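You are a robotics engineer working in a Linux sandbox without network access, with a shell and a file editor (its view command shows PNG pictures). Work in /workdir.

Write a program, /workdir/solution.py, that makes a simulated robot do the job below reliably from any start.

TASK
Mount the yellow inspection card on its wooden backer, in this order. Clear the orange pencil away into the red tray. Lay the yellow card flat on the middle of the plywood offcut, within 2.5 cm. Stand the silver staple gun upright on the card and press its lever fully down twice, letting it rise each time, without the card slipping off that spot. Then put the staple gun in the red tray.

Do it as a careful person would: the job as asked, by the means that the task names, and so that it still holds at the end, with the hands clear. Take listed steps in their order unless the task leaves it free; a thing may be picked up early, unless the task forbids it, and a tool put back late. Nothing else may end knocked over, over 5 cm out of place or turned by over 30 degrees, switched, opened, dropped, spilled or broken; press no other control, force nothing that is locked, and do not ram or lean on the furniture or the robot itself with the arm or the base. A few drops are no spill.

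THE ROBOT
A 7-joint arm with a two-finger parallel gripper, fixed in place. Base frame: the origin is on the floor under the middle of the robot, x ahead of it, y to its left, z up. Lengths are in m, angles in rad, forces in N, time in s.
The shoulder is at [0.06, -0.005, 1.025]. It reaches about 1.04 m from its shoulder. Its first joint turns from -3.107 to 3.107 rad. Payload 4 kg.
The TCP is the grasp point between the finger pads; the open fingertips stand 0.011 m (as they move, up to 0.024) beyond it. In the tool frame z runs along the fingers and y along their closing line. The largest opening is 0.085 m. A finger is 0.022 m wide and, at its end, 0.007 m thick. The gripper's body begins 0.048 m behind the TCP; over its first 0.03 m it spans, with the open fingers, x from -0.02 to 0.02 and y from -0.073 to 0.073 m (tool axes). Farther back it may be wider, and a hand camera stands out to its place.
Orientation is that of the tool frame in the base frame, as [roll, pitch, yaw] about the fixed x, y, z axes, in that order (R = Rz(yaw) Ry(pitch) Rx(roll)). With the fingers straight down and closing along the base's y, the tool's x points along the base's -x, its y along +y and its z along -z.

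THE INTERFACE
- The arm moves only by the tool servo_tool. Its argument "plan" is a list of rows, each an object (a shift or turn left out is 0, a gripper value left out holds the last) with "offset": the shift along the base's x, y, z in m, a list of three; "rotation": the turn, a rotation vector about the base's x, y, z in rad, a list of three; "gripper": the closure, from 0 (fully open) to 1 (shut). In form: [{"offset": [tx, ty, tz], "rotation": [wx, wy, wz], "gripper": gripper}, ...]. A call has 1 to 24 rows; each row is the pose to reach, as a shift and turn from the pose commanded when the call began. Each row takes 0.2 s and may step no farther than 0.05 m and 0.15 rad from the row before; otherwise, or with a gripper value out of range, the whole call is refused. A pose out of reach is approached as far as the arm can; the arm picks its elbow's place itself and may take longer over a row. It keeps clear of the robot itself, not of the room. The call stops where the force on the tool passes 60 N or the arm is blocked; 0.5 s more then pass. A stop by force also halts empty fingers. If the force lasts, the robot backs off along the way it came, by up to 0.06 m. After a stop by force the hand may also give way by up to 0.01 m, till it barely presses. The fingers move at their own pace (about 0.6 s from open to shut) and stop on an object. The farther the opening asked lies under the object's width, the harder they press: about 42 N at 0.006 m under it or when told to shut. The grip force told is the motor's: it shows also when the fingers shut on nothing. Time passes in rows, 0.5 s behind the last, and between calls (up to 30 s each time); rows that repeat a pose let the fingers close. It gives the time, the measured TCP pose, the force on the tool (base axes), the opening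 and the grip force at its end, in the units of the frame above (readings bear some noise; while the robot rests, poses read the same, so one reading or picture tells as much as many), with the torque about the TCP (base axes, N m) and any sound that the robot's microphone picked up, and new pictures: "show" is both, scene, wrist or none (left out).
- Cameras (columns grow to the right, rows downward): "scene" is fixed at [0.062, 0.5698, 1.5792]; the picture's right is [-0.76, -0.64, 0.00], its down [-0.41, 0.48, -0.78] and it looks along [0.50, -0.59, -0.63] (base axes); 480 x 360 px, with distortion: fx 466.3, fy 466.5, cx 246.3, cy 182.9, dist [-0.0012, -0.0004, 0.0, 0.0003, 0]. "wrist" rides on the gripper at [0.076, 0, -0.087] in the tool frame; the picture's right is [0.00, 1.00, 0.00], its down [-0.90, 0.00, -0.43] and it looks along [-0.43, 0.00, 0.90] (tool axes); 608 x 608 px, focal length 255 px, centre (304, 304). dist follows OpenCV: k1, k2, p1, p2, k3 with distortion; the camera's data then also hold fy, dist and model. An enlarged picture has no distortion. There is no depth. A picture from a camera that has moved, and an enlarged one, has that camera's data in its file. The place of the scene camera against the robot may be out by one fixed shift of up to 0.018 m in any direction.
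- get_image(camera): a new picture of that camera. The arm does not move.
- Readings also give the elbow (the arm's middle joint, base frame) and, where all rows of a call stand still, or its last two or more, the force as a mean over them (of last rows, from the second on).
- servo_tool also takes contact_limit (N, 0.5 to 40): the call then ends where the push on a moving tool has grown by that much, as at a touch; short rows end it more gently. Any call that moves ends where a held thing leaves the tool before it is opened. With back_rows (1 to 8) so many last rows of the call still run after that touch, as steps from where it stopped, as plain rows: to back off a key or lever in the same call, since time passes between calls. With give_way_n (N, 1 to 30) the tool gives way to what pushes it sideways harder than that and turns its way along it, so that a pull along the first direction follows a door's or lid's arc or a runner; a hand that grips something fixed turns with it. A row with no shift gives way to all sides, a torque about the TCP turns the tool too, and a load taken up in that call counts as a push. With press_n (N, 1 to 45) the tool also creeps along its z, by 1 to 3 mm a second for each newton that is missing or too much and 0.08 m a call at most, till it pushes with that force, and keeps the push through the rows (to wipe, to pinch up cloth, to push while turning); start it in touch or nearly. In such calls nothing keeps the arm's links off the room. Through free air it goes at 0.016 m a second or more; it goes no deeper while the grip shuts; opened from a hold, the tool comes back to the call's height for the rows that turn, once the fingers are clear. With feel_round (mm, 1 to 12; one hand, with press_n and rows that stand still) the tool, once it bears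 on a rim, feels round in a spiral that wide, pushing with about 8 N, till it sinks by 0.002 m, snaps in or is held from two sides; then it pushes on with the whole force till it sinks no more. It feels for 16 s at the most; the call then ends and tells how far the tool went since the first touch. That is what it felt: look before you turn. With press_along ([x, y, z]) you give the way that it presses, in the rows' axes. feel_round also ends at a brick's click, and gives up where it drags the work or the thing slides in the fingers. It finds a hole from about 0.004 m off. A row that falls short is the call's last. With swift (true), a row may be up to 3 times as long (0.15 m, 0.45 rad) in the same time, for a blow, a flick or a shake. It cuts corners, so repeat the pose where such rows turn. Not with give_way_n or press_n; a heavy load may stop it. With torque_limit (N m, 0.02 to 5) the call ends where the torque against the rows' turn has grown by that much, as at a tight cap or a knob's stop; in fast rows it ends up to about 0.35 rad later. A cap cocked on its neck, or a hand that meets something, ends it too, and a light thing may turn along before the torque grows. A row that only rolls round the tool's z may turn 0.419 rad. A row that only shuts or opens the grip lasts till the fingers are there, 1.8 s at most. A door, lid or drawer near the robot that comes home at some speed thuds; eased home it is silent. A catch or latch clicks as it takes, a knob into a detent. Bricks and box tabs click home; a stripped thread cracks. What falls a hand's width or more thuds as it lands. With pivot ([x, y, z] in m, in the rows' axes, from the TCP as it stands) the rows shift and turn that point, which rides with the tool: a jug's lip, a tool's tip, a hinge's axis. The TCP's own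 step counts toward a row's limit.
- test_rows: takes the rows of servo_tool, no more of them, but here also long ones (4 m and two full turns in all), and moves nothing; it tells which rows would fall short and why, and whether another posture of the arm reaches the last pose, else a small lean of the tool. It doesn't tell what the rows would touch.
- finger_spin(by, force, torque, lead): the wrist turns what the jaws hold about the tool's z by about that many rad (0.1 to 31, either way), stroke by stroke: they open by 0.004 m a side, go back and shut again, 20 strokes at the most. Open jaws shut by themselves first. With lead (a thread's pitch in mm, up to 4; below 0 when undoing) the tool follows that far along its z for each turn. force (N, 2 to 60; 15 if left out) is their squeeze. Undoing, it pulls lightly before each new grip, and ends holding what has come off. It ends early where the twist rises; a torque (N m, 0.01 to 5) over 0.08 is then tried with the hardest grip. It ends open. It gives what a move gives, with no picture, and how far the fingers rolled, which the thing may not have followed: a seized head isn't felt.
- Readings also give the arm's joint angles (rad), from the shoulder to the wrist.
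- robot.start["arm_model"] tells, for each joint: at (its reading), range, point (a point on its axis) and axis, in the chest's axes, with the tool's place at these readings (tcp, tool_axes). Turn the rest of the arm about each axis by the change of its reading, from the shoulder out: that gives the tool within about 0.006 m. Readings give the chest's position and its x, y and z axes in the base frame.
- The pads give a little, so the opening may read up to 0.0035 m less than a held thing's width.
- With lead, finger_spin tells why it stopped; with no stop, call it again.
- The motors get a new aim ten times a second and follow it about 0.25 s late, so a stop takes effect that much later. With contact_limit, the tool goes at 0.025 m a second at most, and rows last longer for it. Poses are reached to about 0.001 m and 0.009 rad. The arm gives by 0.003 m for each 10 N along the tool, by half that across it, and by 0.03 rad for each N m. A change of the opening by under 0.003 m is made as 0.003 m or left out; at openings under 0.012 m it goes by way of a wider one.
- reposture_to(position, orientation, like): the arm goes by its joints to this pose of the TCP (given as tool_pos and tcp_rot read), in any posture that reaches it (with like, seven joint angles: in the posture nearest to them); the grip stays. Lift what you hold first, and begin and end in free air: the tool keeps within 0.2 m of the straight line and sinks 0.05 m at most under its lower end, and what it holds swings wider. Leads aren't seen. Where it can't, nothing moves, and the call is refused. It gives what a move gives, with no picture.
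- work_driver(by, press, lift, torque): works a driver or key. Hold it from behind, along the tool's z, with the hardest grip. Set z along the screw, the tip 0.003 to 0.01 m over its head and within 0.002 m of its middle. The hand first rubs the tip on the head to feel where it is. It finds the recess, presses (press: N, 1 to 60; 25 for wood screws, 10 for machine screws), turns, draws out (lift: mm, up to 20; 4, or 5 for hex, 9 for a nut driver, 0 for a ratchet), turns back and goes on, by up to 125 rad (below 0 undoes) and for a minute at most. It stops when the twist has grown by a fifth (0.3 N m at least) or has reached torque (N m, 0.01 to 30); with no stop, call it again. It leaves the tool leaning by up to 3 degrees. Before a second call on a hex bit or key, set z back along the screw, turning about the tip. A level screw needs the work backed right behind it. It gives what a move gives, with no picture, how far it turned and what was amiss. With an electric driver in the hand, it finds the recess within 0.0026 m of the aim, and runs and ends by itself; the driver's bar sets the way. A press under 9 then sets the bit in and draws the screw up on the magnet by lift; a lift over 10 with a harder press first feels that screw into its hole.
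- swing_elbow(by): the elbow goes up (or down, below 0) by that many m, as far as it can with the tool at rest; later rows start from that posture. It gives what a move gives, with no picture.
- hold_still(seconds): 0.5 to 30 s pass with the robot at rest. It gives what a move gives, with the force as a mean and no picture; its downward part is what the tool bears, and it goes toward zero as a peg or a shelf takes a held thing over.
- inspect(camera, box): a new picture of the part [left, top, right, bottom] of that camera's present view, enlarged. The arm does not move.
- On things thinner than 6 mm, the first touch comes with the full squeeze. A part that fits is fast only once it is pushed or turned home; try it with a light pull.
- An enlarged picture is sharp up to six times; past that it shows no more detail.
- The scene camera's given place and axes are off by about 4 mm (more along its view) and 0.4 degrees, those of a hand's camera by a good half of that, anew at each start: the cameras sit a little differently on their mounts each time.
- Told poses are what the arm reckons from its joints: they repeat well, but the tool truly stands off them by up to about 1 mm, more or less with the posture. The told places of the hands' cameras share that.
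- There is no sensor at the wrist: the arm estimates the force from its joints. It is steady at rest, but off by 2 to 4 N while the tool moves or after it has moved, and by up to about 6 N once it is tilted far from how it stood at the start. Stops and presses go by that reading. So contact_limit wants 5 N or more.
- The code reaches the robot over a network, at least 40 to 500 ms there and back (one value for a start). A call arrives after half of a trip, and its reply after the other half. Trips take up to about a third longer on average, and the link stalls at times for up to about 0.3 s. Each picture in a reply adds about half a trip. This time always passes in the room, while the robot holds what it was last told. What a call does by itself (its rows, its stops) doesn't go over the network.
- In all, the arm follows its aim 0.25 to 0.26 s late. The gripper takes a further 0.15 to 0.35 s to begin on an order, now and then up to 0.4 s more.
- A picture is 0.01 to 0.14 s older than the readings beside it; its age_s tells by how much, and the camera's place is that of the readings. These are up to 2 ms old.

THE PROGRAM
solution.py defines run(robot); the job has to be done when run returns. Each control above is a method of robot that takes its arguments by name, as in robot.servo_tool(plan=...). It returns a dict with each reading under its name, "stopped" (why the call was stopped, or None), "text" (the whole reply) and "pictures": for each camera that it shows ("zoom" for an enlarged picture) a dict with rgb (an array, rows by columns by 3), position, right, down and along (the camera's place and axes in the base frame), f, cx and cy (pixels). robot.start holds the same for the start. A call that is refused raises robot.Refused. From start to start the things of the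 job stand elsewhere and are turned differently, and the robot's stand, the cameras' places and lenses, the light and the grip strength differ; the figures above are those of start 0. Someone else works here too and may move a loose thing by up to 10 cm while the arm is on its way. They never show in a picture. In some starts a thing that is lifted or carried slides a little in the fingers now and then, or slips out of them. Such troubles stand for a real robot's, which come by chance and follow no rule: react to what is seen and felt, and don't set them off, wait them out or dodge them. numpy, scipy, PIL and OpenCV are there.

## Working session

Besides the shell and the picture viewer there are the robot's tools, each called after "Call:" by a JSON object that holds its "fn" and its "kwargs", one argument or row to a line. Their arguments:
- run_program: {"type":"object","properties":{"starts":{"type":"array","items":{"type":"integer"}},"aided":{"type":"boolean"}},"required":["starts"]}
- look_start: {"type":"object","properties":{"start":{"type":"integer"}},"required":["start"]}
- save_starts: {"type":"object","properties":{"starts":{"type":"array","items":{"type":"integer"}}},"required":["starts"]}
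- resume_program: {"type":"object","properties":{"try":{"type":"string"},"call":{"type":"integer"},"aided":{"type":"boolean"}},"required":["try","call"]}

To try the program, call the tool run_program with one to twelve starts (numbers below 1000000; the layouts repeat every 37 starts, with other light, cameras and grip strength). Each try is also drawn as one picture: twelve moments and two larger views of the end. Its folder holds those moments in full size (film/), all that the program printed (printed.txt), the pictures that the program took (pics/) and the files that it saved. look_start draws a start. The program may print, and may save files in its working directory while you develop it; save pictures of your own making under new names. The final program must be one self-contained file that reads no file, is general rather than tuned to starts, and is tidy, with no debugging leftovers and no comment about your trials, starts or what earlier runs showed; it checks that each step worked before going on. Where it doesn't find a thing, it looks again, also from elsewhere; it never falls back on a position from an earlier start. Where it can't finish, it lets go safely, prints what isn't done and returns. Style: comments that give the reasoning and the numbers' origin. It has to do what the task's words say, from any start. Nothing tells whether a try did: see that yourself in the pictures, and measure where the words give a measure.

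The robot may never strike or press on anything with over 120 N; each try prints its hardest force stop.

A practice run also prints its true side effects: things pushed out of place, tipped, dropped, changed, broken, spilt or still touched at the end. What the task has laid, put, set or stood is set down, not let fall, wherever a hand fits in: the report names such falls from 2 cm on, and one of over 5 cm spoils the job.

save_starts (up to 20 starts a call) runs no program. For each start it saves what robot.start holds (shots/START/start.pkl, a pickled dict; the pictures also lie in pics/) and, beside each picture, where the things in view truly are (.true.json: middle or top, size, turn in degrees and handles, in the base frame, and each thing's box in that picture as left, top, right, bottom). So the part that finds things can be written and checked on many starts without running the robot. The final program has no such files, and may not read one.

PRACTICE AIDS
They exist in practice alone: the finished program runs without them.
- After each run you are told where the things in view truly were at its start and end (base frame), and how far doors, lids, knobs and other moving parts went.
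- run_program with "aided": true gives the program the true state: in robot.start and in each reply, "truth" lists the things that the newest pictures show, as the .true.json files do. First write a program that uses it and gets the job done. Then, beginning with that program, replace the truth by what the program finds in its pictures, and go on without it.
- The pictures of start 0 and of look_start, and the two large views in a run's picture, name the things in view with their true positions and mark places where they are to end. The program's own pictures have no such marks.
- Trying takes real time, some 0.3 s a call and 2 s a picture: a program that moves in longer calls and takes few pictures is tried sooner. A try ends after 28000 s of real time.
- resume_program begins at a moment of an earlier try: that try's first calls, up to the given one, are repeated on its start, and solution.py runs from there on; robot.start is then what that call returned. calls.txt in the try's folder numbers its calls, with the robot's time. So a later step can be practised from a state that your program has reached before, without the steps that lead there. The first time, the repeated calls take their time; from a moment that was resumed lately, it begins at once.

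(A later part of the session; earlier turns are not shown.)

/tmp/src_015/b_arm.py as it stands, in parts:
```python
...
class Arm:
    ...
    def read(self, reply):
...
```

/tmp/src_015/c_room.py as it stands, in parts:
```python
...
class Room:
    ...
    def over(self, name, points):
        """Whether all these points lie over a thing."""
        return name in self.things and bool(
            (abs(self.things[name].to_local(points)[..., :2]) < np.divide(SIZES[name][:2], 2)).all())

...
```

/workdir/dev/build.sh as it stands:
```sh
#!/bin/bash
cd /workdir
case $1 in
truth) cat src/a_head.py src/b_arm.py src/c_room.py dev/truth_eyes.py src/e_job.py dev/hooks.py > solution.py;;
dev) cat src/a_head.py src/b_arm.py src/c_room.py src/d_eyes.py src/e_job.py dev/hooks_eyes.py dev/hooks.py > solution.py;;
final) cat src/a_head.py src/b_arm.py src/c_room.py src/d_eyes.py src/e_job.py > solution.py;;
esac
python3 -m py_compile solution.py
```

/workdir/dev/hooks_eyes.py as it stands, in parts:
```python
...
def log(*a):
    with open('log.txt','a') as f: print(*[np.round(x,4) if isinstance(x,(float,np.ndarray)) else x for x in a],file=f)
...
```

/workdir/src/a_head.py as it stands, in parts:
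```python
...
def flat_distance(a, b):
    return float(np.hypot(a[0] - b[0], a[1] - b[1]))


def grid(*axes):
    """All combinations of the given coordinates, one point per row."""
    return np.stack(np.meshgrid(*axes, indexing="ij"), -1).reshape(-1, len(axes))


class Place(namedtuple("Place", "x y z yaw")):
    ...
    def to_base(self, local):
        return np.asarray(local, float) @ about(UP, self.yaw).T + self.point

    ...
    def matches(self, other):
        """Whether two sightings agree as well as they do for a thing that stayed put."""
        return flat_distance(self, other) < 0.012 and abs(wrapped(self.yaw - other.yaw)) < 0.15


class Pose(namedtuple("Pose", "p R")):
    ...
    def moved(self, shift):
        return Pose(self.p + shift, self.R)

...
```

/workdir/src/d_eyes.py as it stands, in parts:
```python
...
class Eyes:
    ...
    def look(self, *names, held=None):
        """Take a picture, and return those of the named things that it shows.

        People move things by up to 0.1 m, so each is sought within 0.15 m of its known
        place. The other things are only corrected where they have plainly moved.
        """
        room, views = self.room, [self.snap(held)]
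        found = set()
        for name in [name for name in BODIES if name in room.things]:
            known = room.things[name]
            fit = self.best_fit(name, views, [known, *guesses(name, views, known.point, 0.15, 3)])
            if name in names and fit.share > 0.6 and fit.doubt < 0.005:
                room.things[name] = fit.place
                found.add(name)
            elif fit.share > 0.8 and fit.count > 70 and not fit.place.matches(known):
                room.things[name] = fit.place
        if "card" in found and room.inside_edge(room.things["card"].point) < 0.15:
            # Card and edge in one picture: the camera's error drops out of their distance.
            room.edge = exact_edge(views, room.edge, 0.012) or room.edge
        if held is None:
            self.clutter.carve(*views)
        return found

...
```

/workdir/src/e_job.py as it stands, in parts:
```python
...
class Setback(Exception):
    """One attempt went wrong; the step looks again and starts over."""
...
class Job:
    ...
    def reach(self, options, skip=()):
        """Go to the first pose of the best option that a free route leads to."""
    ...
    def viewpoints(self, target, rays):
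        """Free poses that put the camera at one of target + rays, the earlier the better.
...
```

```bash
cd /workdir; sed -n 1,380p src/e_job.py
```

```text
# ------------------------------------------------------------------ the job

Option = namedtuple("Option", "cost gap poses extra", defaults=[None])

# A thing in the hand: where it was taken, with which pose, and its points in the tool's axes.
Held = namedtuple("Held", "name place grip load")

# A grip on the card: its Place turned to head away from the held side, half its size
# that way, how far the fingertips reach in, and the tool's pose.
Pinch = namedtuple("Pinch", "facing half depth grip")

# A part of the job: the things that it hangs on, the action, and how often it may be tried.
Step = namedtuple("Step", "what things action tries")


class Setback(Exception):
    """One attempt went wrong; the step looks again and starts over."""


GRIP_WIDTHS = {"pencil": (0.006, 0.02), "card": (0.0015, 0.006), "gun": (0.02, 0.05)}
LEAST_GAP = -0.012    # the outlines of hand and clutter err on the large side by this much


def ranked(options, what):
    """The usable options, the cheapest first."""
    usable = [option for option in options if option.gap > LEAST_GAP]
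    if not usable:
        raise Setback(f"no room to {what}")
    return sorted(usable, key=lambda option: option.cost)


def carried(pose, old, new):
    """The tool pose that has a thing at new, if this pose holds it at old."""
    return Pose(new.to_base(old.to_local(pose.p)), about(UP, new.yaw - old.yaw) @ pose.R)


def in_hand(pose, points):
    return (points - pose.p) @ pose.R


def with_load(opening, load):
    return np.vstack([hand_balls(opening), np.c_[load, np.zeros(len(load))]])


class Job:
    def __init__(self, robot):
        self.arm = Arm(robot)
        self.room = Room()
        self.planner = Planner(self.arm, self.room)
        self.eyes = Eyes(robot, self.room, self.arm.shoulder)
        self.things = self.room.things    # all but the one in the hand
        self.held = None
        self.located = None, set()        # the last close look: the arm's pose and what it showed
        self.gun_home = None
        self.presses = 0

    # -------------------------------------------------------------- moving and looking

    def go(self, poses, step=0.025):
        if not self.arm.follow(poses, step):
            raise Setback(f"the arm was stopped ({self.arm.stopped})")

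    def creep(self, poses, step=0.005):
        """Go where nothing should be in the way, but stop at the first touch."""
        for pose in poses:
            if self.arm.feel(pose, step):
                raise Setback(f"the hand met something ({self.arm.stopped})")

    def reach(self, options, skip=()):
        """Go to the first pose of the best option that a free route leads to."""
        arm = self.arm
        load = self.held.load if self.held else None
        blocked = []
        for option in options:
            goal = option.poses[0]
            if np.linalg.norm(goal.p - arm.pose.p) < 0.001 and arm.pose.angle_to(goal) < 0.01:
                return option
            posture = arm.posture(goal)
            if len(blocked) < 5 and all(np.abs(posture - q).max() > 0.4 for q in blocked):
                rating, poses = self.planner.route(goal, arm.opening, load, skip)
                if rating.gap > LEAST_GAP:
                    self.go(poses)
                    return option
                blocked.append(posture)
        raise Setback("no free way")

    def travel(self, goal, skip=()):
        self.reach([Option(0, 0, [goal])], skip)

    def open_jaws(self):
        """Open jaws hide the least of the picture."""
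        if not self.held and self.arm.opening < OPEN - 0.003:
            self.arm.grip(OPEN)

    def look(self, *names):
        """Those of these things that are seen from here."""
        self.open_jaws()
        pose = self.arm.pose
        return self.eyes.look(*names, held=pose.p + self.held.load @ pose.R.T if self.held else None)

    def hover_over(self, name, plan):
        """Go to the start of an option of plan(place) and see that the thing is still there."""
        for _ in range(4):
            before = self.things[name]
            self.reach(plan(before))
            if not self.look(name):
                self.locate(name)
            elif before.matches(self.things[name]):
                return self.reach(plan(self.things[name]))
        raise Setback(f"the {name} does not stay put")

    def viewpoints(self, target, rays):
        """Free poses that put the camera at one of target + rays, the earlier the better.

        The fingers point about at the target, which then shows well above them.
        """
        balls, gauge = hand_balls(OPEN), self.room.gauge()
        outward = self.arm.bearing(target)
        options = []
        for rank, ray in enumerate(rays):
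            tip = np.cross(UP, ray)
            aim = about(tip / (np.linalg.norm(tip) + 1e-9), np.arctan2(np.linalg.norm(tip), ray[2]))
            for side in np.arange(12) * np.pi / 6:
                R = aim @ about(UP, outward + side) @ downward(0, -0.1)
                pose = Pose(target + ray - R @ CAMERA, R)
                cost, gap = self.planner.rate([pose], balls, gauge)
                options.append(Option(cost + 2 * self.planner.effort(pose) + 0.08 * rank, gap, [pose]))
        return ranked(options, "look")

    def locate(self, name, *others):
        """Look at a thing from close above, and search for it if it is not there.

        The other things are measured too, as far as that picture shows them.
        """
        for _ in range(3):
            if self.located[0] is self.arm.pose and name in self.located[1]:
                return
            before = self.things[name]
            # From here it fills a third of the picture's width, and the fingers clear it.
            distance = {"tray": 0.40, "gun": 0.36}.get(name, 0.30)
            inward = -heading(self.arm.bearing(before.point))
            rays = [scale * distance * (np.cos(slant) * UP + np.sin(slant) * inward)
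                    for slant in (0.0, 0.3, 0.6) for scale in (1, 0.85, 1.2)]
            self.reach(self.viewpoints(before.point, rays))
            found = self.look(name, *others)
            if name not in found:
                self.survey()
            elif flat_distance(before, self.things[name]) < 0.05:
                self.located = self.arm.pose, found
                return
        raise Setback(f"the {name} cannot be seen")

    def survey(self):
        """Search the whole bench for all the things and for whatever else stands on it.

        The first pictures are taken as high and as near the robot as the hand starts,
        which is safe before anything is known.
        """
        arm, room = self.arm, self.room
        self.open_jaws()
        for azimuths, lean in (((-0.6, 0.0, 0.6), -0.5), ((-0.9, -0.3, 0.3, 0.9), -0.65)):
            views = []
            for azimuth in sorted(azimuths, reverse=bool(arm.pose.p[1] > 0)):
                pose = Pose(arm.shoulder + 0.37 * heading(azimuth) + 0.25 * UP, downward(azimuth, lean))
                if room.edge is None:
                    arm.reposture(pose)
                else:
                    self.travel(pose)
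                views.append(self.eyes.snap())
            missing = self.eyes.search(views)
            if not missing:
                break
        if room.edge is None or len(self.things) < len(SIZES):
            raise Setback(f"the {' and the '.join(missing)} cannot be found")
        # A picture from the bench's front shows how far the tall things reach.
        inward = -np.sign(room.end)
        target = room.edge.to_base([-0.25, room.end + 0.45 * inward, 0.10])
        rays = [room.edge.to_base([0.03, room.end + along * inward, height]) - target
                for along in (0.36, 0.33, 0.30, 0.26) for height in (0.36, 0.31)]
        self.reach(self.viewpoints(target, rays))
        self.look()

    # -------------------------------------------------------------- holding things

    def take(self, name, points):
        """Shut the jaws on a thing that has these points."""
        arm = self.arm
        arm.grip(0.0)
        if not GRIP_WIDTHS[name][0] < arm.opening < GRIP_WIDTHS[name][1]:
            raise Setback(f"the jaws shut to {arm.opening * 1000:.0f} mm, which is not the {name}")
        place = self.things.pop(name)
        self.held = Held(name, place, arm.pose, in_hand(arm.pose, place.to_base(points)))

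    def holding(self):
        return self.held is not None and self.arm.opening > GRIP_WIDTHS[self.held.name][0]

    def check_hold(self):
        if not self.holding():
            raise Setback(f"the {self.held.name} slipped out of the fingers")

    def let_go(self, opening):
        """Open the jaws; what they held is now expected under them."""
        if self.held:
            name, old, grip, _ = self.held
            now = self.arm.pose
            turn = Rotation.from_matrix(now.R @ grip.R.T).as_rotvec()[2]
            x, y, _ = point = now.p + about(UP, turn) @ (old.point - grip.p)
            self.things[name] = Place(x, y, self.eyes.level_under(name, point), old.yaw + turn)
            self.held = None
        self.arm.grip(opening)

    def carry(self, plan, target):
        """Take the load to the start of an option of plan(), and see that the target is still there."""
        for _ in range(3):
            before = self.things[target]
            self.check_hold()
            self.reach(plan())
            self.look(target)
            if before.matches(self.things[target]):
                break
        option = self.reach(plan())
        self.check_hold()
        return option

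    def put_back(self):
        """Return what is held to where it was taken, or else set it down right here."""
        arm, held = self.arm, self.held
        try:
            self.travel(held.grip.raised(0.025), ("tray's inside",))
            self.set_down(held.grip)
        except Setback:
            arm.servo([[0, 0, 0]])
            if self.holding():
                lowest = (arm.pose.p + held.load @ arm.pose.R.T)[:, 2].min()
                arm.feel(arm.pose.raised(self.room.top - lowest - 0.01), 0.004)

    def back_off(self):
        """After a setback: set down what is held, let go, and draw the fingers clear."""
        arm = self.arm
        arm.servo([[0, 0, 0]])
        if self.holding():
            self.put_back()
        self.let_go(min(OPEN, arm.opening + 0.03))
        if self.room.top is not None and arm.pose.p[2] < self.room.top + 0.19:
            back = arm.pose.moved(-0.05 * arm.pose.R[:, 2])
            arm.follow([back, back.raised(0.04)], 0.015)

    def plan_set_down(self, level, load, rise):
        """Poses above and at a spot. A load that must tilt to get there touches sooner."""
        down = self.arm.reaching(level)
        sooner = (load @ level.R[2]).min() - (load @ down.R[2]).min()
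        return [self.arm.reaching(down.raised(sooner + rise)), down.raised(sooner)], sooner

    def set_down(self, pose):
        """Lower what is held till it is felt to rest.

        It may have slid down in the fingers, or turn in them when one end touches.
        """
        self.creep([pose.raised(0.02)])
        if not self.arm.feel(pose.raised(-0.03)):
            raise Setback("nothing was felt underneath")
        self.check_hold()

    # -------------------------------------------------------------- the pencil

    def in_tray(self, name):
        """Whether the thing rests on the tray's floor, both ends inside its rim."""
        place, half = self.things[name], SIZES[name][0] / 2
        ends = place.to_base([[-half, 0, 0], [half, 0, 0]])
        return self.room.over("tray", ends) and place.z < self.room.top + 0.01

    def plan_pencil_grip(self, pencil):
        """Across the pencil, near its middle. The hand leans if the tray is far away."""
        gauge = self.room.gauge(("pencil", "plywood", "card", "bench"))
        options = []
        for lean, turn in grid([0, 0.3, 0.55], [0, np.pi]):
            for way in (1, -1) if lean else (1,):
                R = about(heading(pencil.yaw + np.pi / 2), way * lean) @ downward(pencil.yaw + turn)
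                grip = Pose(pencil.point - lowest_tip(R, 0.045), R)
                poses = [self.arm.reaching(grip.raised(0.11)), grip]
                cost, gap = self.planner.rate(poses, hand_balls(0.045), gauge)
                with suppress(Setback):
                    cost += self.plan_pencil_drop(grip, pencil)[0].cost
                    options.append(Option(cost + self.planner.effort(poses[0]) + lean, gap, poses))
        return ranked(options, "move the pencil")

    def plan_pencil_drop(self, grip, pencil):
        """Along one long wall of the tray, which leaves the middle to the gun."""
        tray = self.things["tray"]
        gauge = self.room.gauge(("pencil", "bench", "tray's inside"))
        load = in_hand(grip, pencil.to_base(outline(PENCIL)))
        options = []
        for along, across, turn in grid([0, -0.008, 0.008], [-0.038, 0.038, -0.03, 0.03], [0, np.pi]):
            spot = tray.shifted(along, across, TRAY_FLOOR[2], turn)
            poses, sooner = self.plan_set_down(carried(grip, pencil, spot), load, TRAY[2] + 0.025)
            cost, gap = self.planner.rate(poses, with_load(0.022, load), gauge)
            nearer = flat_distance(tray, self.arm.shoulder) - flat_distance(spot, self.arm.shoulder)
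            cost += self.planner.effort(poses[1]) + 10 * (0.04 - abs(across)) + 50 * sooner + 12 * nearer
            options.append(Option(cost, gap, poses))
        return ranked(options, "put the pencil in the tray")

    def move_pencil(self):
        arm = self.arm
        hover, grip = self.hover_over("pencil", self.plan_pencil_grip).poses
        # The fingertips find what the pencil lies on, then leave room for the
        # 2.5 mm that they stretch while shutting.
        arm.follow([hover], opening=0.045)
        self.creep([grip.raised(0.02)])
        if not arm.feel(grip.raised(-0.015)) or arm.pose.p[2] > grip.p[2] + 0.006:
            raise Setback("the fingers did not come down beside the pencil")
        self.eyes.felt("pencil", (arm.pose.p + lowest_tip(grip.R, 0.045))[2])
        arm.servo([0.0035 * UP])
        self.take("pencil", outline(PENCIL))
        _, pencil, grip, _ = self.held
        self.go([grip.raised(0.025)], 0.01)
        hover, down = self.carry(lambda: self.plan_pencil_drop(grip, pencil), "tray").poses
        self.set_down(down)
        arm.servo([0.001 * UP])
        self.let_go(0.022)
        self.go([hover])

    # -------------------------------------------------------------- the card

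    EDGE_MARGIN = 0.017   # the card's middle stays this far behind the edge, so it can't tip

    def card_offset(self):
        return flat_distance(self.things["card"], self.things["plywood"])

    def card_on_plywood(self):
        return self.room.over("plywood", self.things["card"].point)

    def plan_card_grip(self, card):
        """Level fingers round the middle of a side that stands out over the bench's edge.

        The arm only reaches there with the hand at a slant to the edge.
        """
        room = self.room
        gauge = room.gauge(("card", "bench"))
        options = []
        for quarter in range(4):
            facing, half = card.shifted(turn=quarter * np.pi / 2), CARD[quarter % 2] / 2
            middle = facing.to_base([-half, 0, CARD[2] / 2])
            for slant in np.radians([0, 15, 30, 38, 45, 52, 58, -15, -30, -38, -45, -52, -58]):
                direction = room.edge.yaw + np.pi + slant
                skew = abs(wrapped(direction - facing.yaw))
                if skew > np.radians(60):
                    continue
                # The 22 mm wide tips stop 5 mm short of the bench, and the card stays
                # out of the knuckles, which are 48 mm back and 25 mm to either side.
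                free = (-room.inside_edge(middle) - 0.005 - 0.011 * abs(np.sin(slant))) / np.cos(slant)
                depth = min(free, 0.025, 0.048 - 0.025 * np.tan(skew))
                if depth < 0.01:
                    continue
                ahead = heading(direction)
                for roll in (-1, 1):
                    # 2 mm high: better to lift the card than to bend it over the edge.
                    grip = Pose(middle + (depth - fingertip(0)) * ahead + 0.002 * UP,
                                sideways(direction, roll))
                    before = grip.moved(-0.035 * ahead + 0.035 * heading(room.edge.yaw))
                    poses = [before.raised(0.05), before, grip.moved(-0.035 * ahead), grip]
                    cost, gap = self.planner.rate(poses, hand_balls(0.03, fingers=False), gauge)
                    cost += 40 * max(0.022 - depth, 0) + 0.3 * skew
                    options.append(Option(cost, gap - 0.014, poses, Pinch(facing, half, depth, grip)))
        return ranked(options, "take the card")

    def plan_card_spot(self, card):
        """Where on the edge the card can be slid to and best be taken from."""
        room = self.room
        gauge = room.gauge(("card", "bench"))
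        out = (room.inside_edge(card.point) - self.EDGE_MARGIN) * heading(room.edge.yaw)
        options = []
        for shift in (0, -0.02, 0.02, -0.05, 0.05, -0.09, 0.09, -0.14, 0.14):
            slide = out + shift * heading(room.edge.yaw + np.pi / 2)
            spot = Place(*(card.point + slide), card.yaw)
            swept = card.to_base(outline(CARD)) + np.linspace(0.2, 1, 6)[:, None, None] * slide
            try:
                cost = self.plan_card_grip(spot)[0].cost + self.plan_drag(card, spot)[0].cost
            except Setback:
                continue
            gap = gauge(swept + 0.004 * UP).min()
```

```bash
cd /workdir; sed -n 380,730p src/e_job.py
```

```text
            gap = gauge(swept + 0.004 * UP).min()
            options.append(Option(cost + 4 * abs(shift) + 60 * max(0.012 - gap, 0), gap, [], spot))
        return ranked(options, "slide the card to the edge")[0].extra

    def plan_drag(self, card, goal):
        """Shut fingertips on the card, on a part that stays supported, and the way to go."""
        room = self.room
        gauge = room.gauge(("card", "plywood", "bench"))
        slide = (goal.point - card.point) * [1, 1, 0]
        on_plywood = card.z > room.top + PLYWOOD[2] / 2
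        options = []
        for along, across in grid([0, -0.03, 0.03], [0, -0.015, 0.015, -0.03, 0.03]):
            point = card.to_base([along, across, CARD[2]])
            if on_plywood:
                local = np.abs(self.things["plywood"].to_local([point, point + slide]))[:, :2]
                support = (np.array(PLYWOOD[:2]) / 2 - local).min()
            else:
                support = room.inside_edge(np.array([point, point + slide])).min()
            if support < 0.012:
                continue
            # Far out, the hand only reaches down if its wrist leans back towards the robot.
            outward = self.arm.bearing(point)
            for side, lean in grid(np.arange(4) * np.pi / 2, [0, 0.3, 0.55]):
                R = about(heading(outward - np.pi / 2), lean) @ downward(outward + side)
                press = Pose(point - lowest_tip(R, 0), R)
                poses = [press.raised(0.09), press, press.moved(slide), press.moved(slide + 0.09 * UP)]
                cost, gap = self.planner.rate(poses, hand_balls(0), gauge)
                cost += (self.planner.effort(press) + 3 * np.hypot(along, across) + lean
                         + 20 * max(0.025 - support, 0))
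                options.append(Option(cost, gap, poses))
        return ranked(options, "slide the card")

    def drag_card(self, goal_for):
        """Press on the card and slide it to goal_for(card)."""
        arm, self.presses = self.arm, 0
        hover, press, end, above = self.hover_over(
            "card", lambda card: self.plan_drag(card, goal_for(card))).poses
        arm.follow([hover], opening=0.0)
        self.creep([press.raised(0.025)])
        # A card that leans on the plywood lies up to 18 mm higher than a flat one.
        if not arm.feel(press.raised(-0.02)) or arm.pose.p[2] > press.p[2] + 0.02:
            raise Setback("the fingers did not come down on the card")
        self.eyes.felt("card", (arm.pose.p + lowest_tip(arm.pose.R, 0))[2] - CARD[2])
        # The rubber tips grip better than wood does, so 6 N on the card is enough.
        press_down = dict(press_n=6, press_along=[0, 0, -1])
        arm.servo(np.zeros((3, 3)), **press_down)
        slide = (end.p - arm.pose.p) * [1, 1, 0]
        count = int(np.clip(np.linalg.norm(slide) / 0.005, 1, 21))
        arm.servo([slide * min(i / count, 1) for i in range(1, count + 3)], **press_down)
        card = self.things["card"]
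        self.things["card"] = Place(*(card.point + (arm.pose.p - press.p) * [1, 1, 0]), card.yaw)
        arm.servo([0.004 * i * UP for i in range(1, 6)])
        self.go([above])

    def plan_card_lay(self, pinch):
        """Rest the card's far side on the plywood, lower its near side, slip out from under it.

        The knuckles keep the hand from coming down level, so the card is hinged on its
        far side. Once the jaws are open its near side rides on the lower pad, which at
        48 degrees is steep enough to slide out from under it rather than drag it along.
        """
        plywood = self.things["plywood"]
        gauge = self.room.gauge(("card", "plywood"))
        jaws, low = 0.03, -np.sign(pinch.grip.R[2, 1])
        balls = hand_balls(jaws, fingers=False)
        contact = np.array([0, low * jaws / 2, fingertip(jaws) - pinch.depth])
        tip = grid([-0.011, 0.011], [low * (jaws / 2 + 0.007)], [fingertip(jaws)])
        options = []
        for turn, tilt in np.radians(grid(np.arange(0, 360, 7.5), [22, 28, 35, 43, 52])):
            # The middle of the hinge stays 20 mm inside the plywood, or the card would roll.
            across = pinch.half * np.sin(turn)
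            shift = np.sign(across) * np.clip(abs(across) - 0.02, 0, abs(across) / 2)
            flat = plywood.shifted(0, -shift, PLYWOOD[2], turn)
            level = carried(pinch.grip.raised(-0.002), pinch.facing, flat)
            hinge, axis = flat.to_base([pinch.half, 0, 0]), heading(flat.yaw + np.pi / 2)
            R = about(axis, tilt)
            touch = Pose(hinge + 0.001 * UP + R @ (level.p - hinge), R @ level.R)
            joint_travel = np.abs(self.arm.posture(touch) - self.arm.posture(pinch.grip))
            if joint_travel[4] > 1.6:    # the wrist would have to flip over on the way
                continue
            steep = about(axis, max(np.radians(48), tilt + 0.15)) @ level.R
            height = 0.002 + ((contact - tip) @ steep.T)[:, 2].max()
            side = flat.to_base([pinch.half - np.sqrt(4 * pinch.half ** 2 - height ** 2), 0, height])
            lowered = Pose(side - steep @ contact, steep)
            out = lowered.moved(-0.035 * heading(flat.yaw))
            poses = [touch.raised(0.025), touch, lowered, out, out.raised(0.05)]
            cost, gap = self.planner.rate(poses, balls, gauge)
            skew = abs(wrapped(turn + (pinch.half < CARD[0] / 2) * np.pi / 2, np.pi))
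            options.append(Option(cost + 1.5 * skew + 2 * tilt + 0.3 * joint_travel.max(), gap, poses, flat))
        return ranked(options, "lay the card")

    def plan_card_carry(self, card):
        """The grips at the edge, rated also by how well they let the card be laid."""
        options = []
        for option in self.plan_card_grip(card)[:8]:
            with suppress(Setback):
                options.append(option._replace(cost=option.cost + self.plan_card_lay(option.extra)[0].cost))
        return ranked(options, "carry the card")

    def card_at_edge(self):
        """Whether the card stands out far enough, at a spot where the hand gets at it."""
        card = self.things["card"]
        return (abs(self.room.inside_edge(card.point) - self.EDGE_MARGIN) < 0.006
                and flat_distance(card, self.plan_card_spot(card)) < 0.025)

    def slide_card_to_edge(self):
        self.drag_card(self.plan_card_spot)

    def centre_card(self):
        self.drag_card(lambda card: self.things["plywood"])

    def move_card(self):
        arm = self.arm
        _, _, poses, pinch = self.reach(self.plan_card_carry(self.things["card"]))
        arm.grip(0.03)
        self.go(poses[1:3])
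        self.creep([pinch.grip], 0.004)
        self.go([pinch.grip])
        self.take("card", outline(CARD) + 0.002 * UP)
        self.go([pinch.grip.raised(0.03)], 0.01)
        _, _, poses, flat = self.reach(self.plan_card_lay(pinch))
        self.check_hold()
        self.go([poses[1]], 0.006)
        card = self.held.place
        self.let_go(0.03)
        self.things["card"] = flat.shifted(turn=card.yaw - pinch.facing.yaw)
        self.go([poses[2]], 0.004)
        self.go([poses[3]], 0.005)
        self.go([poses[4]])

    # -------------------------------------------------------------- the staple gun

    GUN_SETBACK = 0.018   # the gun stands this far back, which brings its nose onto the card

    @staticmethod
    def gun_grip(gun, lean, side):
        R = about(heading(gun.yaw + np.pi / 2), lean) @ downward(gun.yaw + side)
        return Pose(gun.to_base([0.01, 0, 0.075]) - 0.013 * R[:, 2], R)

    def gun_entries(self, gun, lean, side):
        """Ways in to a grip on the gun's top bar, astride the lever, over its middle.

        The lever slopes down to the nose, so the hand may lean and come from that side.
        """
        grip, nose = self.gun_grip(gun, lean, side), heading(gun.yaw)
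        return [[grip.raised(0.095), grip],
                [grip.moved(0.045 * nose + 0.085 * UP), grip],
                [grip.moved(0.10 * nose + 0.07 * UP), grip.moved(0.03 * nose + 0.005 * UP), grip]]

    def rate_entry(self, gun, lean, side, skip):
        gauge = self.room.gauge(("gun", "bench", "card", "plywood") + skip)
        options = []
        for i, poses in enumerate(self.gun_entries(gun, lean, side)):
            poses = [self.arm.reaching(pose) for pose in poses]
            cost, gap = self.planner.rate(poses, hand_balls(0.07), gauge)
            tilt = poses[-1].angle_to(self.gun_grip(gun, lean, side))
            options.append(Option(cost + 0.1 * i + 10 * tilt, gap if tilt < 0.21 else -1, poses))
        return min(options, key=lambda option: option.cost)

    def spots_on_card(self):
        """Along the plywood, either way round, so that the whole sole is backed."""
        card, plywood = self.things["card"], self.things["plywood"]
        for turn in (0, np.pi):
            middle = Place(card.x, card.y, plywood.z + PLYWOOD[2] + CARD[2], plywood.yaw + turn)
            yield 0.0, middle.shifted(-self.GUN_SETBACK)

    def spots_in_tray(self):
        """Upright along the tray, beside the pencil."""
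        tray = self.things["tray"]
        pencil = self.things["pencil"].to_base(outline(PENCIL, 0.02))
        for along, across, turn in grid([0, -0.012, 0.012], np.linspace(-0.04, 0.04, 9), [0, np.pi]):
            spot = tray.shifted(along, across, TRAY_FLOOR[2], turn)
            gap = np.abs(spot.to_local(pencil)[:, 1]).min() - 0.025
            yield 100 * max(0.018 - gap, 0) + 12 * abs(along) + 4 * abs(across), spot

    def spots_aside(self):
        """Round the place that the gun came from."""
        for along, across in grid([0, -0.04, 0.04], [0, -0.04, 0.04]):
            spot = self.gun_home.shifted(along, across)._replace(z=self.room.top)
            gap = self.room.gauge(("gun", "bench"))(spot.to_base(GUN_POINTS) + 0.005 * UP).min()
            yield np.hypot(along, across) + 200 * max(0.02 - gap, 0), spot

    def plan_gun_drop(self, lean, side, spots, rise):
        gauge = self.room.gauge(("gun", "bench", "card", "plywood", "pencil", "tray's inside"))
        options = []
        for cost, spot in sorted(spots(), key=lambda item: item[0])[:24]:
            leave = self.rate_entry(spot, lean, side, ("tray's inside",))
            level = self.gun_grip(spot, lean, side)
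            load = in_hand(level, spot.to_base(GUN_POINTS))
            poses, _ = self.plan_set_down(level, load, rise)
            lower = self.planner.rate(poses, with_load(0.035, load), gauge)
            options.append(Option(cost + leave.cost + lower.cost, min(leave.gap, lower.gap),
                                  poses + leave.poses[-2::-1], spot))
        return options

    def plan_gun_grip(self, gun, spots, rise):
        """The grip that suits both where the gun stands and where it has to go."""
        options = []
        for lean, side in grid([0.0, 0.1, 0.25, 0.4, 0.55], [0, np.pi]):
            take = self.rate_entry(gun, lean, side, ("tray's inside",))
            for drop in self.plan_gun_drop(lean, side, spots, rise):
                turn = np.abs(self.arm.posture(take.poses[-1]) - self.arm.posture(drop.poses[1]))[6]
                cost = take.cost + drop.cost + 0.25 * turn + self.planner.effort(take.poses[0])
                options.append(Option(cost + 0.5 * abs(lean - 0.2), min(take.gap, drop.gap),
                                      take.poses, (lean, side)))
        return ranked(options, "move the staple gun")

    def move_gun(self, target, spots, rise):
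        """Take the gun to one of spots(), which depend on the place of the thing target."""
        option = self.hover_over("gun", lambda gun: self.plan_gun_grip(gun, spots, rise))
        self.gun_home = self.gun_home or self.things["gun"]
        self.arm.follow(option.poses[:1], opening=0.07)
        self.creep(option.poses[1:])
        self.take("gun", GUN_POINTS)
        self.go([self.held.grip.raised(0.02)], 0.006)

        def drops():
            return ranked([drop._replace(cost=drop.cost + 5 * self.planner.effort(drop.poses[0]))
                           for drop in self.plan_gun_drop(*option.extra, spots, rise)], "set the gun down")
        poses = self.carry(drops, target).poses
        self.set_down(poses[1])
        self.let_go(0.07)
        self.go(poses[2:], 0.015)

    def stand_gun_on_card(self):
        self.move_gun("card", self.spots_on_card, 0.025)

    def stand_gun_aside(self):
        self.move_gun("card", self.spots_aside, 0.025)

    def put_gun_away(self):
        self.move_gun("tray", self.spots_in_tray, TRAY[2] + 0.015)

    def gun_on_card(self):
        gun, card, plywood = (self.things[name] for name in ("gun", "card", "plywood"))
        along, across, _ = gun.to_local(card.point)
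        return (abs(along - self.GUN_SETBACK) < 0.014 and abs(across) < 0.015
                and abs(wrapped(gun.yaw - plywood.yaw, np.pi)) < 0.2)

    def plan_press(self, gun):
        """Shut fingertips on the lever, 35 mm behind the gun's middle.

        Farther back the push would fall behind the card and lift the nose.
        """
        gauge = self.room.gauge(("gun",))
        top = np.interp(-0.035 - 0.011, *np.transpose([LEVER_REAR, LEVER_FRONT]))
        options = []
        for side in (0, np.pi):
            touch = Pose(gun.to_base([-0.035, 0, top + fingertip(0)]), downward(gun.yaw + side))
            poses = [touch.raised(0.04), touch, touch.raised(-0.035)]
            cost, gap = self.planner.rate(poses, hand_balls(0), gauge)
            options.append(Option(cost + self.planner.effort(touch) + 0.1 * side, gap, poses))
        return ranked(options, "press the lever")

    def press_lever(self):
        """Push the lever to its stop and let it up again."""
        arm = self.arm
        hover, touch, _ = self.hover_over("gun", self.plan_press).poses
        gun = self.things["gun"]
        arm.follow([hover], opening=0.0)
        self.go([touch.raised(0.012)])
        if not arm.feel(touch.raised(-0.012)):
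            raise Setback("the lever is not up where it was seen")
        first = arm.pose.p[2]
        # The fingers follow the lever's arc, 4 mm backwards over its 33 mm stroke.
        # The arm gives way under the load, so it takes more than 33 mm of rows.
        stroke = -UP - 0.07 * heading(gun.yaw)
        arm.servo([0.005 * i * stroke for i in range(1, 7)])
        for _ in range(12):
            height, push = arm.pose.p[2], arm.force[2]
            arm.servo([0.002 * stroke, 0.004 * stroke])
            at_stop = height - arm.pose.p[2] < 0.0007 and arm.force[2] > push + 2
            if at_stop or arm.stopped or arm.force[2] > 48:
                break
        depth = first - arm.pose.p[2]
        arm.servo([0.008 * i * -stroke for i in range(1, 11)])
        self.go([hover])
        if not at_stop or depth < 0.028:
            raise Setback("the lever did not reach its stop")
        self.presses += 1

    # -------------------------------------------------------------- the order of it

    def next_step(self):
        """The first thing left to do, by all that was seen so far; None at the end."""
        if not self.in_tray("pencil"):
            return Step("putting the pencil in the tray", ("tray", "pencil"), self.move_pencil, 6)
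        # The task allows 25 mm and the camera errs by up to 6 mm. A card is laid to
        # within 10 mm, which leaves it 9 mm to shift under the gun.
        gun_there = self.room.over("plywood", self.things["gun"].point)
        if self.card_offset() > (0.019 if gun_there or self.presses else 0.010):
            if gun_there:
                return Step("freeing the card", ("card", "gun"), self.stand_gun_aside, 3)
            if self.card_on_plywood():
                return Step("centring the card", ("plywood", "card"), self.centre_card, 8)
            if not self.card_at_edge():
                return Step("sliding the card to the edge", ("card",), self.slide_card_to_edge, 12)
            return Step("laying the card on the plywood", ("plywood", "card"), self.move_card, 6)
        if self.presses < 2:
            if not self.gun_on_card():
                return Step("standing the gun on the card", ("card", "gun"), self.stand_gun_on_card, 6)
            return Step("pressing the lever", ("gun",), self.press_lever, 8)
        if not self.in_tray("gun"):
            return Step("putting the gun in the tray", ("tray", "gun"), self.put_gun_away, 6)
        return None

    def review(self, names):
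        """Look at each of these things, and at what it lies on or what lies on it."""
        partners = {"tray": ["pencil"], "card": ["plywood"], "plywood": ["card"], "gun": ["card"]}
        for name in names:
            near = [other for other in partners.get(name, [])
                    if flat_distance(self.things[name], self.things[other]) < 0.1]
            self.locate(name, *near)

    def run(self):
        """Look, act if the step is still due, look at what came of it; and so on."""
        self.survey()
        tries, unchecked, step = Counter(), (), None
        while tries["looks"] < 60 and tries["setbacks"] < 12:
            tries["looks"] += 1
            try:
                self.review(unchecked)
                step, unchecked = self.next_step(), ()
                self.review(step.things if step else ("tray", "gun", "card"))
                if step != self.next_step():
                    continue
                if step is None:
                    return
                tries[step] += 1
                if tries[step] > step.tries:
                    break
                unchecked = step.things[-1:]
                step.action()
            except Setback as setback:
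                print(f"Setback: {setback}. Looking again.")
                tries["setbacks"] += 1
                self.back_off()
        raise GiveUp(step.what if step else "the last check")


def run(robot):
    job = Job(robot)
    try:
        job.run()
    except (GiveUp, Setback) as reason:
        print(f"Not done: {reason}, nor what follows it.")
    else:
        print("Done.")
```

```bash
cd /workdir; cat dev/hooks_eyes.py dev/hooks.py; cat dev/summ3.py; cat dev/exp_survey2.py; ls dev runs
```

```text
# ---- dev hooks (eyes)
import pickle, time, sys
NAMES={'pencil':'carpenter pencil','card':'inspection placard','plywood':'plywood offcut','tray':'punch list tray','gun':'staple gun'}
def log(*a):
    with open('log.txt','a') as f: print(*[np.round(x,4) if isinstance(x,(float,np.ndarray)) else x for x in a],file=f)
def true_place(t):
    c=t.get('centre',t.get('top')); z=t['foot_top_z'][0] if 'foot_top_z' in t else c[2]-0.004
    return Place(c[0],c[1],z,np.radians(t['yaw']))
TRUTH={}; NOW=[]; SNAPS=[0]
def _snap(self,held=None):
    r=self.robot.get_image(camera='wrist'); SNAPS[0]+=1; NOW.clear()
    for t in r.get('truth') or ():
        for k,v in NAMES.items():
            if t['name']==v: TRUTH[k]=t; NOW.append(k)
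    f=sys._getframe(1); chain=[]; tag=f.f_locals.get('names',())
    while f and f.f_code.co_name!='run': chain.append(f.f_code.co_name); f=f.f_back
    room=self.room
    pickle.dump(dict(pic=r['pictures']['wrist'],truth=dict(TRUTH),now=list(NOW),chain=chain,tag=tag,opening=JOB.arm.opening,pose=tuple(JOB.arm.pose),held=JOB.held and JOB.held[0],held_points=held,all=r.get('truth'),
                     things={k:tuple(p) for k,p in room.things.items()},top=room.top,edge=room.edge and tuple(room.edge),end=room.end),open(f'v{SNAPS[0]:03d}.pkl','wb'))
    log('snap',SNAPS[0],'t',JOB.arm.clock,'/'.join([c for c in chain[::-1] if c not in('look','_l','_s','review','<lambda>')][-3:]),tag,'w',JOB.arm.opening)
    return View(r['pictures']['wrist'],held)
Eyes.snap=_snap
LAST={}
_bf=Eyes.best_fit
def _b(self,name,views,starts):
    LAST[name]=f=_bf(self,name,views,starts); return f
Eyes.best_fit=_b
def _report(self,old,names):
    for name,f in LAST.items():
        p=self.room.things.get(name); ok=p is not old.get(name)
        if not ok and name not in names: continue
        msg=f'   {name} {("ok" if name in names else "NOTICED") if ok else "MISS"} {np.round(f.place[:3],4)} {np.degrees(f.place.yaw):.0f} share {f.share:.2f} n {f.count:.0f} doubt {f.doubt*1000:.1f}'
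        if ok and name in old: msg+=f' moved {flat_distance(old[name],p)*1000:.0f}'+(' !!' if not old[name].matches(p) else '')
        if name in NOW and p is not None:
            T=true_place(TRUTH[name]); T=T.shifted(-0.0122) if name=='pencil' else T
            msg+=f' err {np.round(T.to_local(p.point)*1000,1)} {np.degrees(wrapped(p.yaw-T.yaw,2*np.pi if name=="gun" else np.pi)):.1f} tilt {TRUTH[name].get("tilt")}'
        if name=='card' and ok: msg+=f' edge {self.room.inside_edge(p.point)*1000:.0f}'
        log(msg)
_look=Eyes.look
def _l(self,*names,held=None):
    old=dict(self.room.things); LAST.clear(); r=_look(self,*names,held=held); _report(self,old,names); return r
Eyes.look=_l
_search=Eyes.search
def _s(self,views):
    old=dict(self.room.things); LAST.clear(); r=_search(self,views); _report(self,old,list(BODIES)); log('search missing',r); return r
Eyes.search=_s
_felt=Eyes.felt
def _fe(self,name,z): _felt(self,name,z); log('felt',name,'z',float(z),'top',float(self.room.top))
Eyes.felt=_fe

# ---- dev hooks
_init=Job.__init__
def _i(self,robot):
    global JOB; JOB=self; _init(self,robot)
Job.__init__=_i
_route=Planner.route
def _r(self,goal,*a,**k):
    t=time.process_time(); r=_route(self,goal,*a,**k); log('route',goal.p,'cost',float(r[0].cost),'gap',float(r[0].gap),'n',len(r[1]),'cpu',round(time.process_time()-t,1)); return r
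Planner.route=_r
_read=Arm.read
def _rd(self,reply):
    _read(self,reply); self.clock=reply['clock']
    ex=[l for l in reply['text'].split('\n') if l.startswith(('heard','out of reach'))]
    if reply['stopped'] or ex: log('t',reply['clock'],self.pose.p,'F',self.force,'w',self.opening,(reply['stopped'] or '')[:70],ex)
Arm.read=_rd
_rep=Arm.reposture
def _rp(self,pose):
    q=self.joints; r=_rep(self,pose); log('reposture',r,np.round(q,2),'->',np.round(self.joints,2)); return r
Arm.reposture=_rp
_re=Arm.raise_elbow
def _rel(self):
    w=self.postures(self.pose.p[None],self.pose.R[None])[1][0]; e=self.elbow; p=self.pose.p; t=self.clock; _re(self)
    if self.clock!=t: log('elbow off',float(np.linalg.norm(w-e)),'->',float(np.linalg.norm(w-self.elbow)),'tcp moved',float(np.linalg.norm(p-self.pose.p)),'dt',round(self.clock-t,1),np.round(self.joints,2))
Arm.raise_elbow=_rel
_print=print
def print(*a,**k):
    _print(*a,**k)
    if not k: log('PRINT',*a)

for _n in ('move_pencil','slide_card_to_edge','centre_card','move_card','stand_gun_on_card','stand_gun_aside','press_lever','put_gun_away'):
    def _w(self,_f=getattr(Job,_n),_n=_n): log('STEP',_n,'t',self.arm.clock); return _f(self)
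    setattr(Job,_n,_w)
import sys,glob,re
for r in sorted(glob.glob(f'runs/{sys.argv[1]}_start*')):
    L=open(r+'/log.txt').read().split('\n'); out=[]
    ab=dict(move_pencil='P',slide_card_to_edge='e',centre_card='c',move_card='C',stand_gun_on_card='G',stand_gun_aside='A',press_lever='l',put_gun_away='T')
    print(r,''.join(ab[l.split()[1]] for l in L if l.startswith('STEP')),'min gap',min([float(l.split('gap')[1].split()[0]) for l in L if l.startswith('route')]+[1]))
    sn=''
    for l in L:
        if l.startswith('snap'): sn=' '.join(l.split()[1:5])
        if '!!' in l or 'MISS' in l or 'NOTICED' in l or ('PRINT' in l and 'Done.' not in l) or (l.startswith('t ') and 'changed by as much' not in l and 'None' not in l and not re.search(r"w [\d.]+ +\['heard[^']*'\]$",l)) or 'reposture False' in l: print('   ',sn,'|',l.strip()[:170])

def run(robot):
    job=Job(robot); job.survey(); room=job.room; inw=-np.sign(room.end)
    for out,along in ((-0.08,0.32),(-0.34,0.28),(0.0,0.47)):
        target=room.edge.to_base([-0.25,room.end+0.42*inw,0.0])
        rays=[room.edge.to_base([out,room.end+(along-b)*inw,h])-target for b in (0,0.04,0.08) for h in (0.48,0.44)]
        try:
            job.reach(job.viewpoints(target,rays)); job.eyes.snap()
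            p=job.arm.pose; l=room.edge.to_local(p.p+p.R@CAMERA); log('cam',l[0],(l[1]-room.end)*inw,l[2])
        except Setback as e: log('fail',e)
dev:
base.py
build.sh
data.py
exp_lay.py
exp_survey.py
exp_survey2.py
fake.py
hooks.py
hooks_eyes.py
kin.py
meas.py
mont.py
show.py
summ.py
summ2.py
summ3.py
t1.py
t2.py
t3.py
t4.py
t_cal.py
t_col.py
t_fit.py
t_hull.py
t_look.py
t_prof.py
t_search.py
truth_eyes.py

runs:
003_start0
004_start13
005_start13
006_start13
007_start13
008_start13
009_start1
009_start36
009_start9
010_start21
010_start28
010_start5
011_start21
011_start28
011_start36
011_start38
011_start51
011_start66
011_start67
011_start9
015_start100
015_start101
015_start103
015_start104
016_start111
016_start112
016_start113
016_start114
016_start115
016_start116
016_start117
016_start118
017_start111
017_start112
017_start116
017_start132
```

```bash
cd /workdir; cp -r src /tmp/src_017; python3 - <<'E'
import re
p='src/e_job.py'; s=open(p).read()
s=s.replace('''class Setback(Exception):
    """One attempt went wrong; the step looks again and starts over."""
''','''class Setback(Exception):
    """One attempt went wrong; the step looks again and starts over."""


class NoRoom(Setback):
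    """No safe plan was found; nothing has moved."""
''')
s=s.replace('raise Setback(f"no room to {what}")','raise NoRoom(f"no room to {what}")')
s=s.replace('raise Setback("no free way")','raise NoRoom("no free way")')
s=s.replace('with suppress(Setback):','with suppress(NoRoom):').replace('''            except Setback:
                continue''','''            except NoRoom:
                continue''')
old=s[s.index("        # A picture from the bench's front shows"):s.index("    # -------------------------------------------------------------- holding things")]
new='''        # Pictures from the front and from high above show how far the other things reach.
        # The camera's places count from the bench's front edge, free end and top.
        inward = -np.sign(room.end)
        target = room.edge.to_base([-0.25, room.end + 0.43 * inward, 0.05])
        for out, along, height in ((0.03, 0.36, 0.36), (0.0, 0.47, 0.48), (-0.08, 0.32, 0.48),
                                   (-0.34, 0.28, 0.48)):
            rays = [room.edge.to_base([out, room.end + (along - nearer) * inward, height - lower]) - target
                    for nearer, lower in grid([0, 0.04, 0.08], [0, 0.04])]
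            with suppress(NoRoom):
                self.reach(self.viewpoints(target, rays))
                self.look()

'''
s=s.replace(old,new)
open(p,'w').write(s)
p='src/d_eyes.py'; s=open(p).read()
s=s.replace("elif fit.share > 0.8 and fit.count > 70 and not fit.place.matches(known):","elif fit.share > 0.8 and fit.count > 70 and flat_distance(fit.place, known) > 0.025:")
open(p,'w').write(s)
E
cat >> dev/hooks.py <<'E'

def _extra(tag):
    r=JOB.eyes.robot.get_image(camera='wrist'); SNAPS[0]+=1; room=JOB.room; h=JOB.held
    pickle.dump(dict(pic=r['pictures']['wrist'],truth={},now=[],chain=[tag],tag=(tag,),opening=JOB.arm.opening,pose=tuple(JOB.arm.pose),held=h and h[0],held_place=h and tuple(h.place),held_grip=h and tuple(h.grip),
                     held_points=None if not h else JOB.arm.pose.p+h.load@JOB.arm.pose.R.T,all=r.get('truth'),
                     things={k:tuple(p) for k,p in room.things.items()},top=room.top,edge=room.edge and tuple(room.edge),end=room.end),open(f'x{SNAPS[0]:03d}.pkl','wb'))
    log('extra',SNAPS[0],tag)
_take=Job.take
def _t(self,name,points):
    _extra('before_'+name); _take(self,name,points); _extra('shut_'+name)
Job.take=_t
_sd=Job.set_down
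def _s2(self,pose):
    _sd(self,pose); log('set down dz',float(self.arm.pose.p[2]-pose.p[2]),'w',self.arm.opening); _extra('down_'+self.held.name)
Job.set_down=_s2
E
dev/build.sh dev; echo ok
```

```text
ok
```

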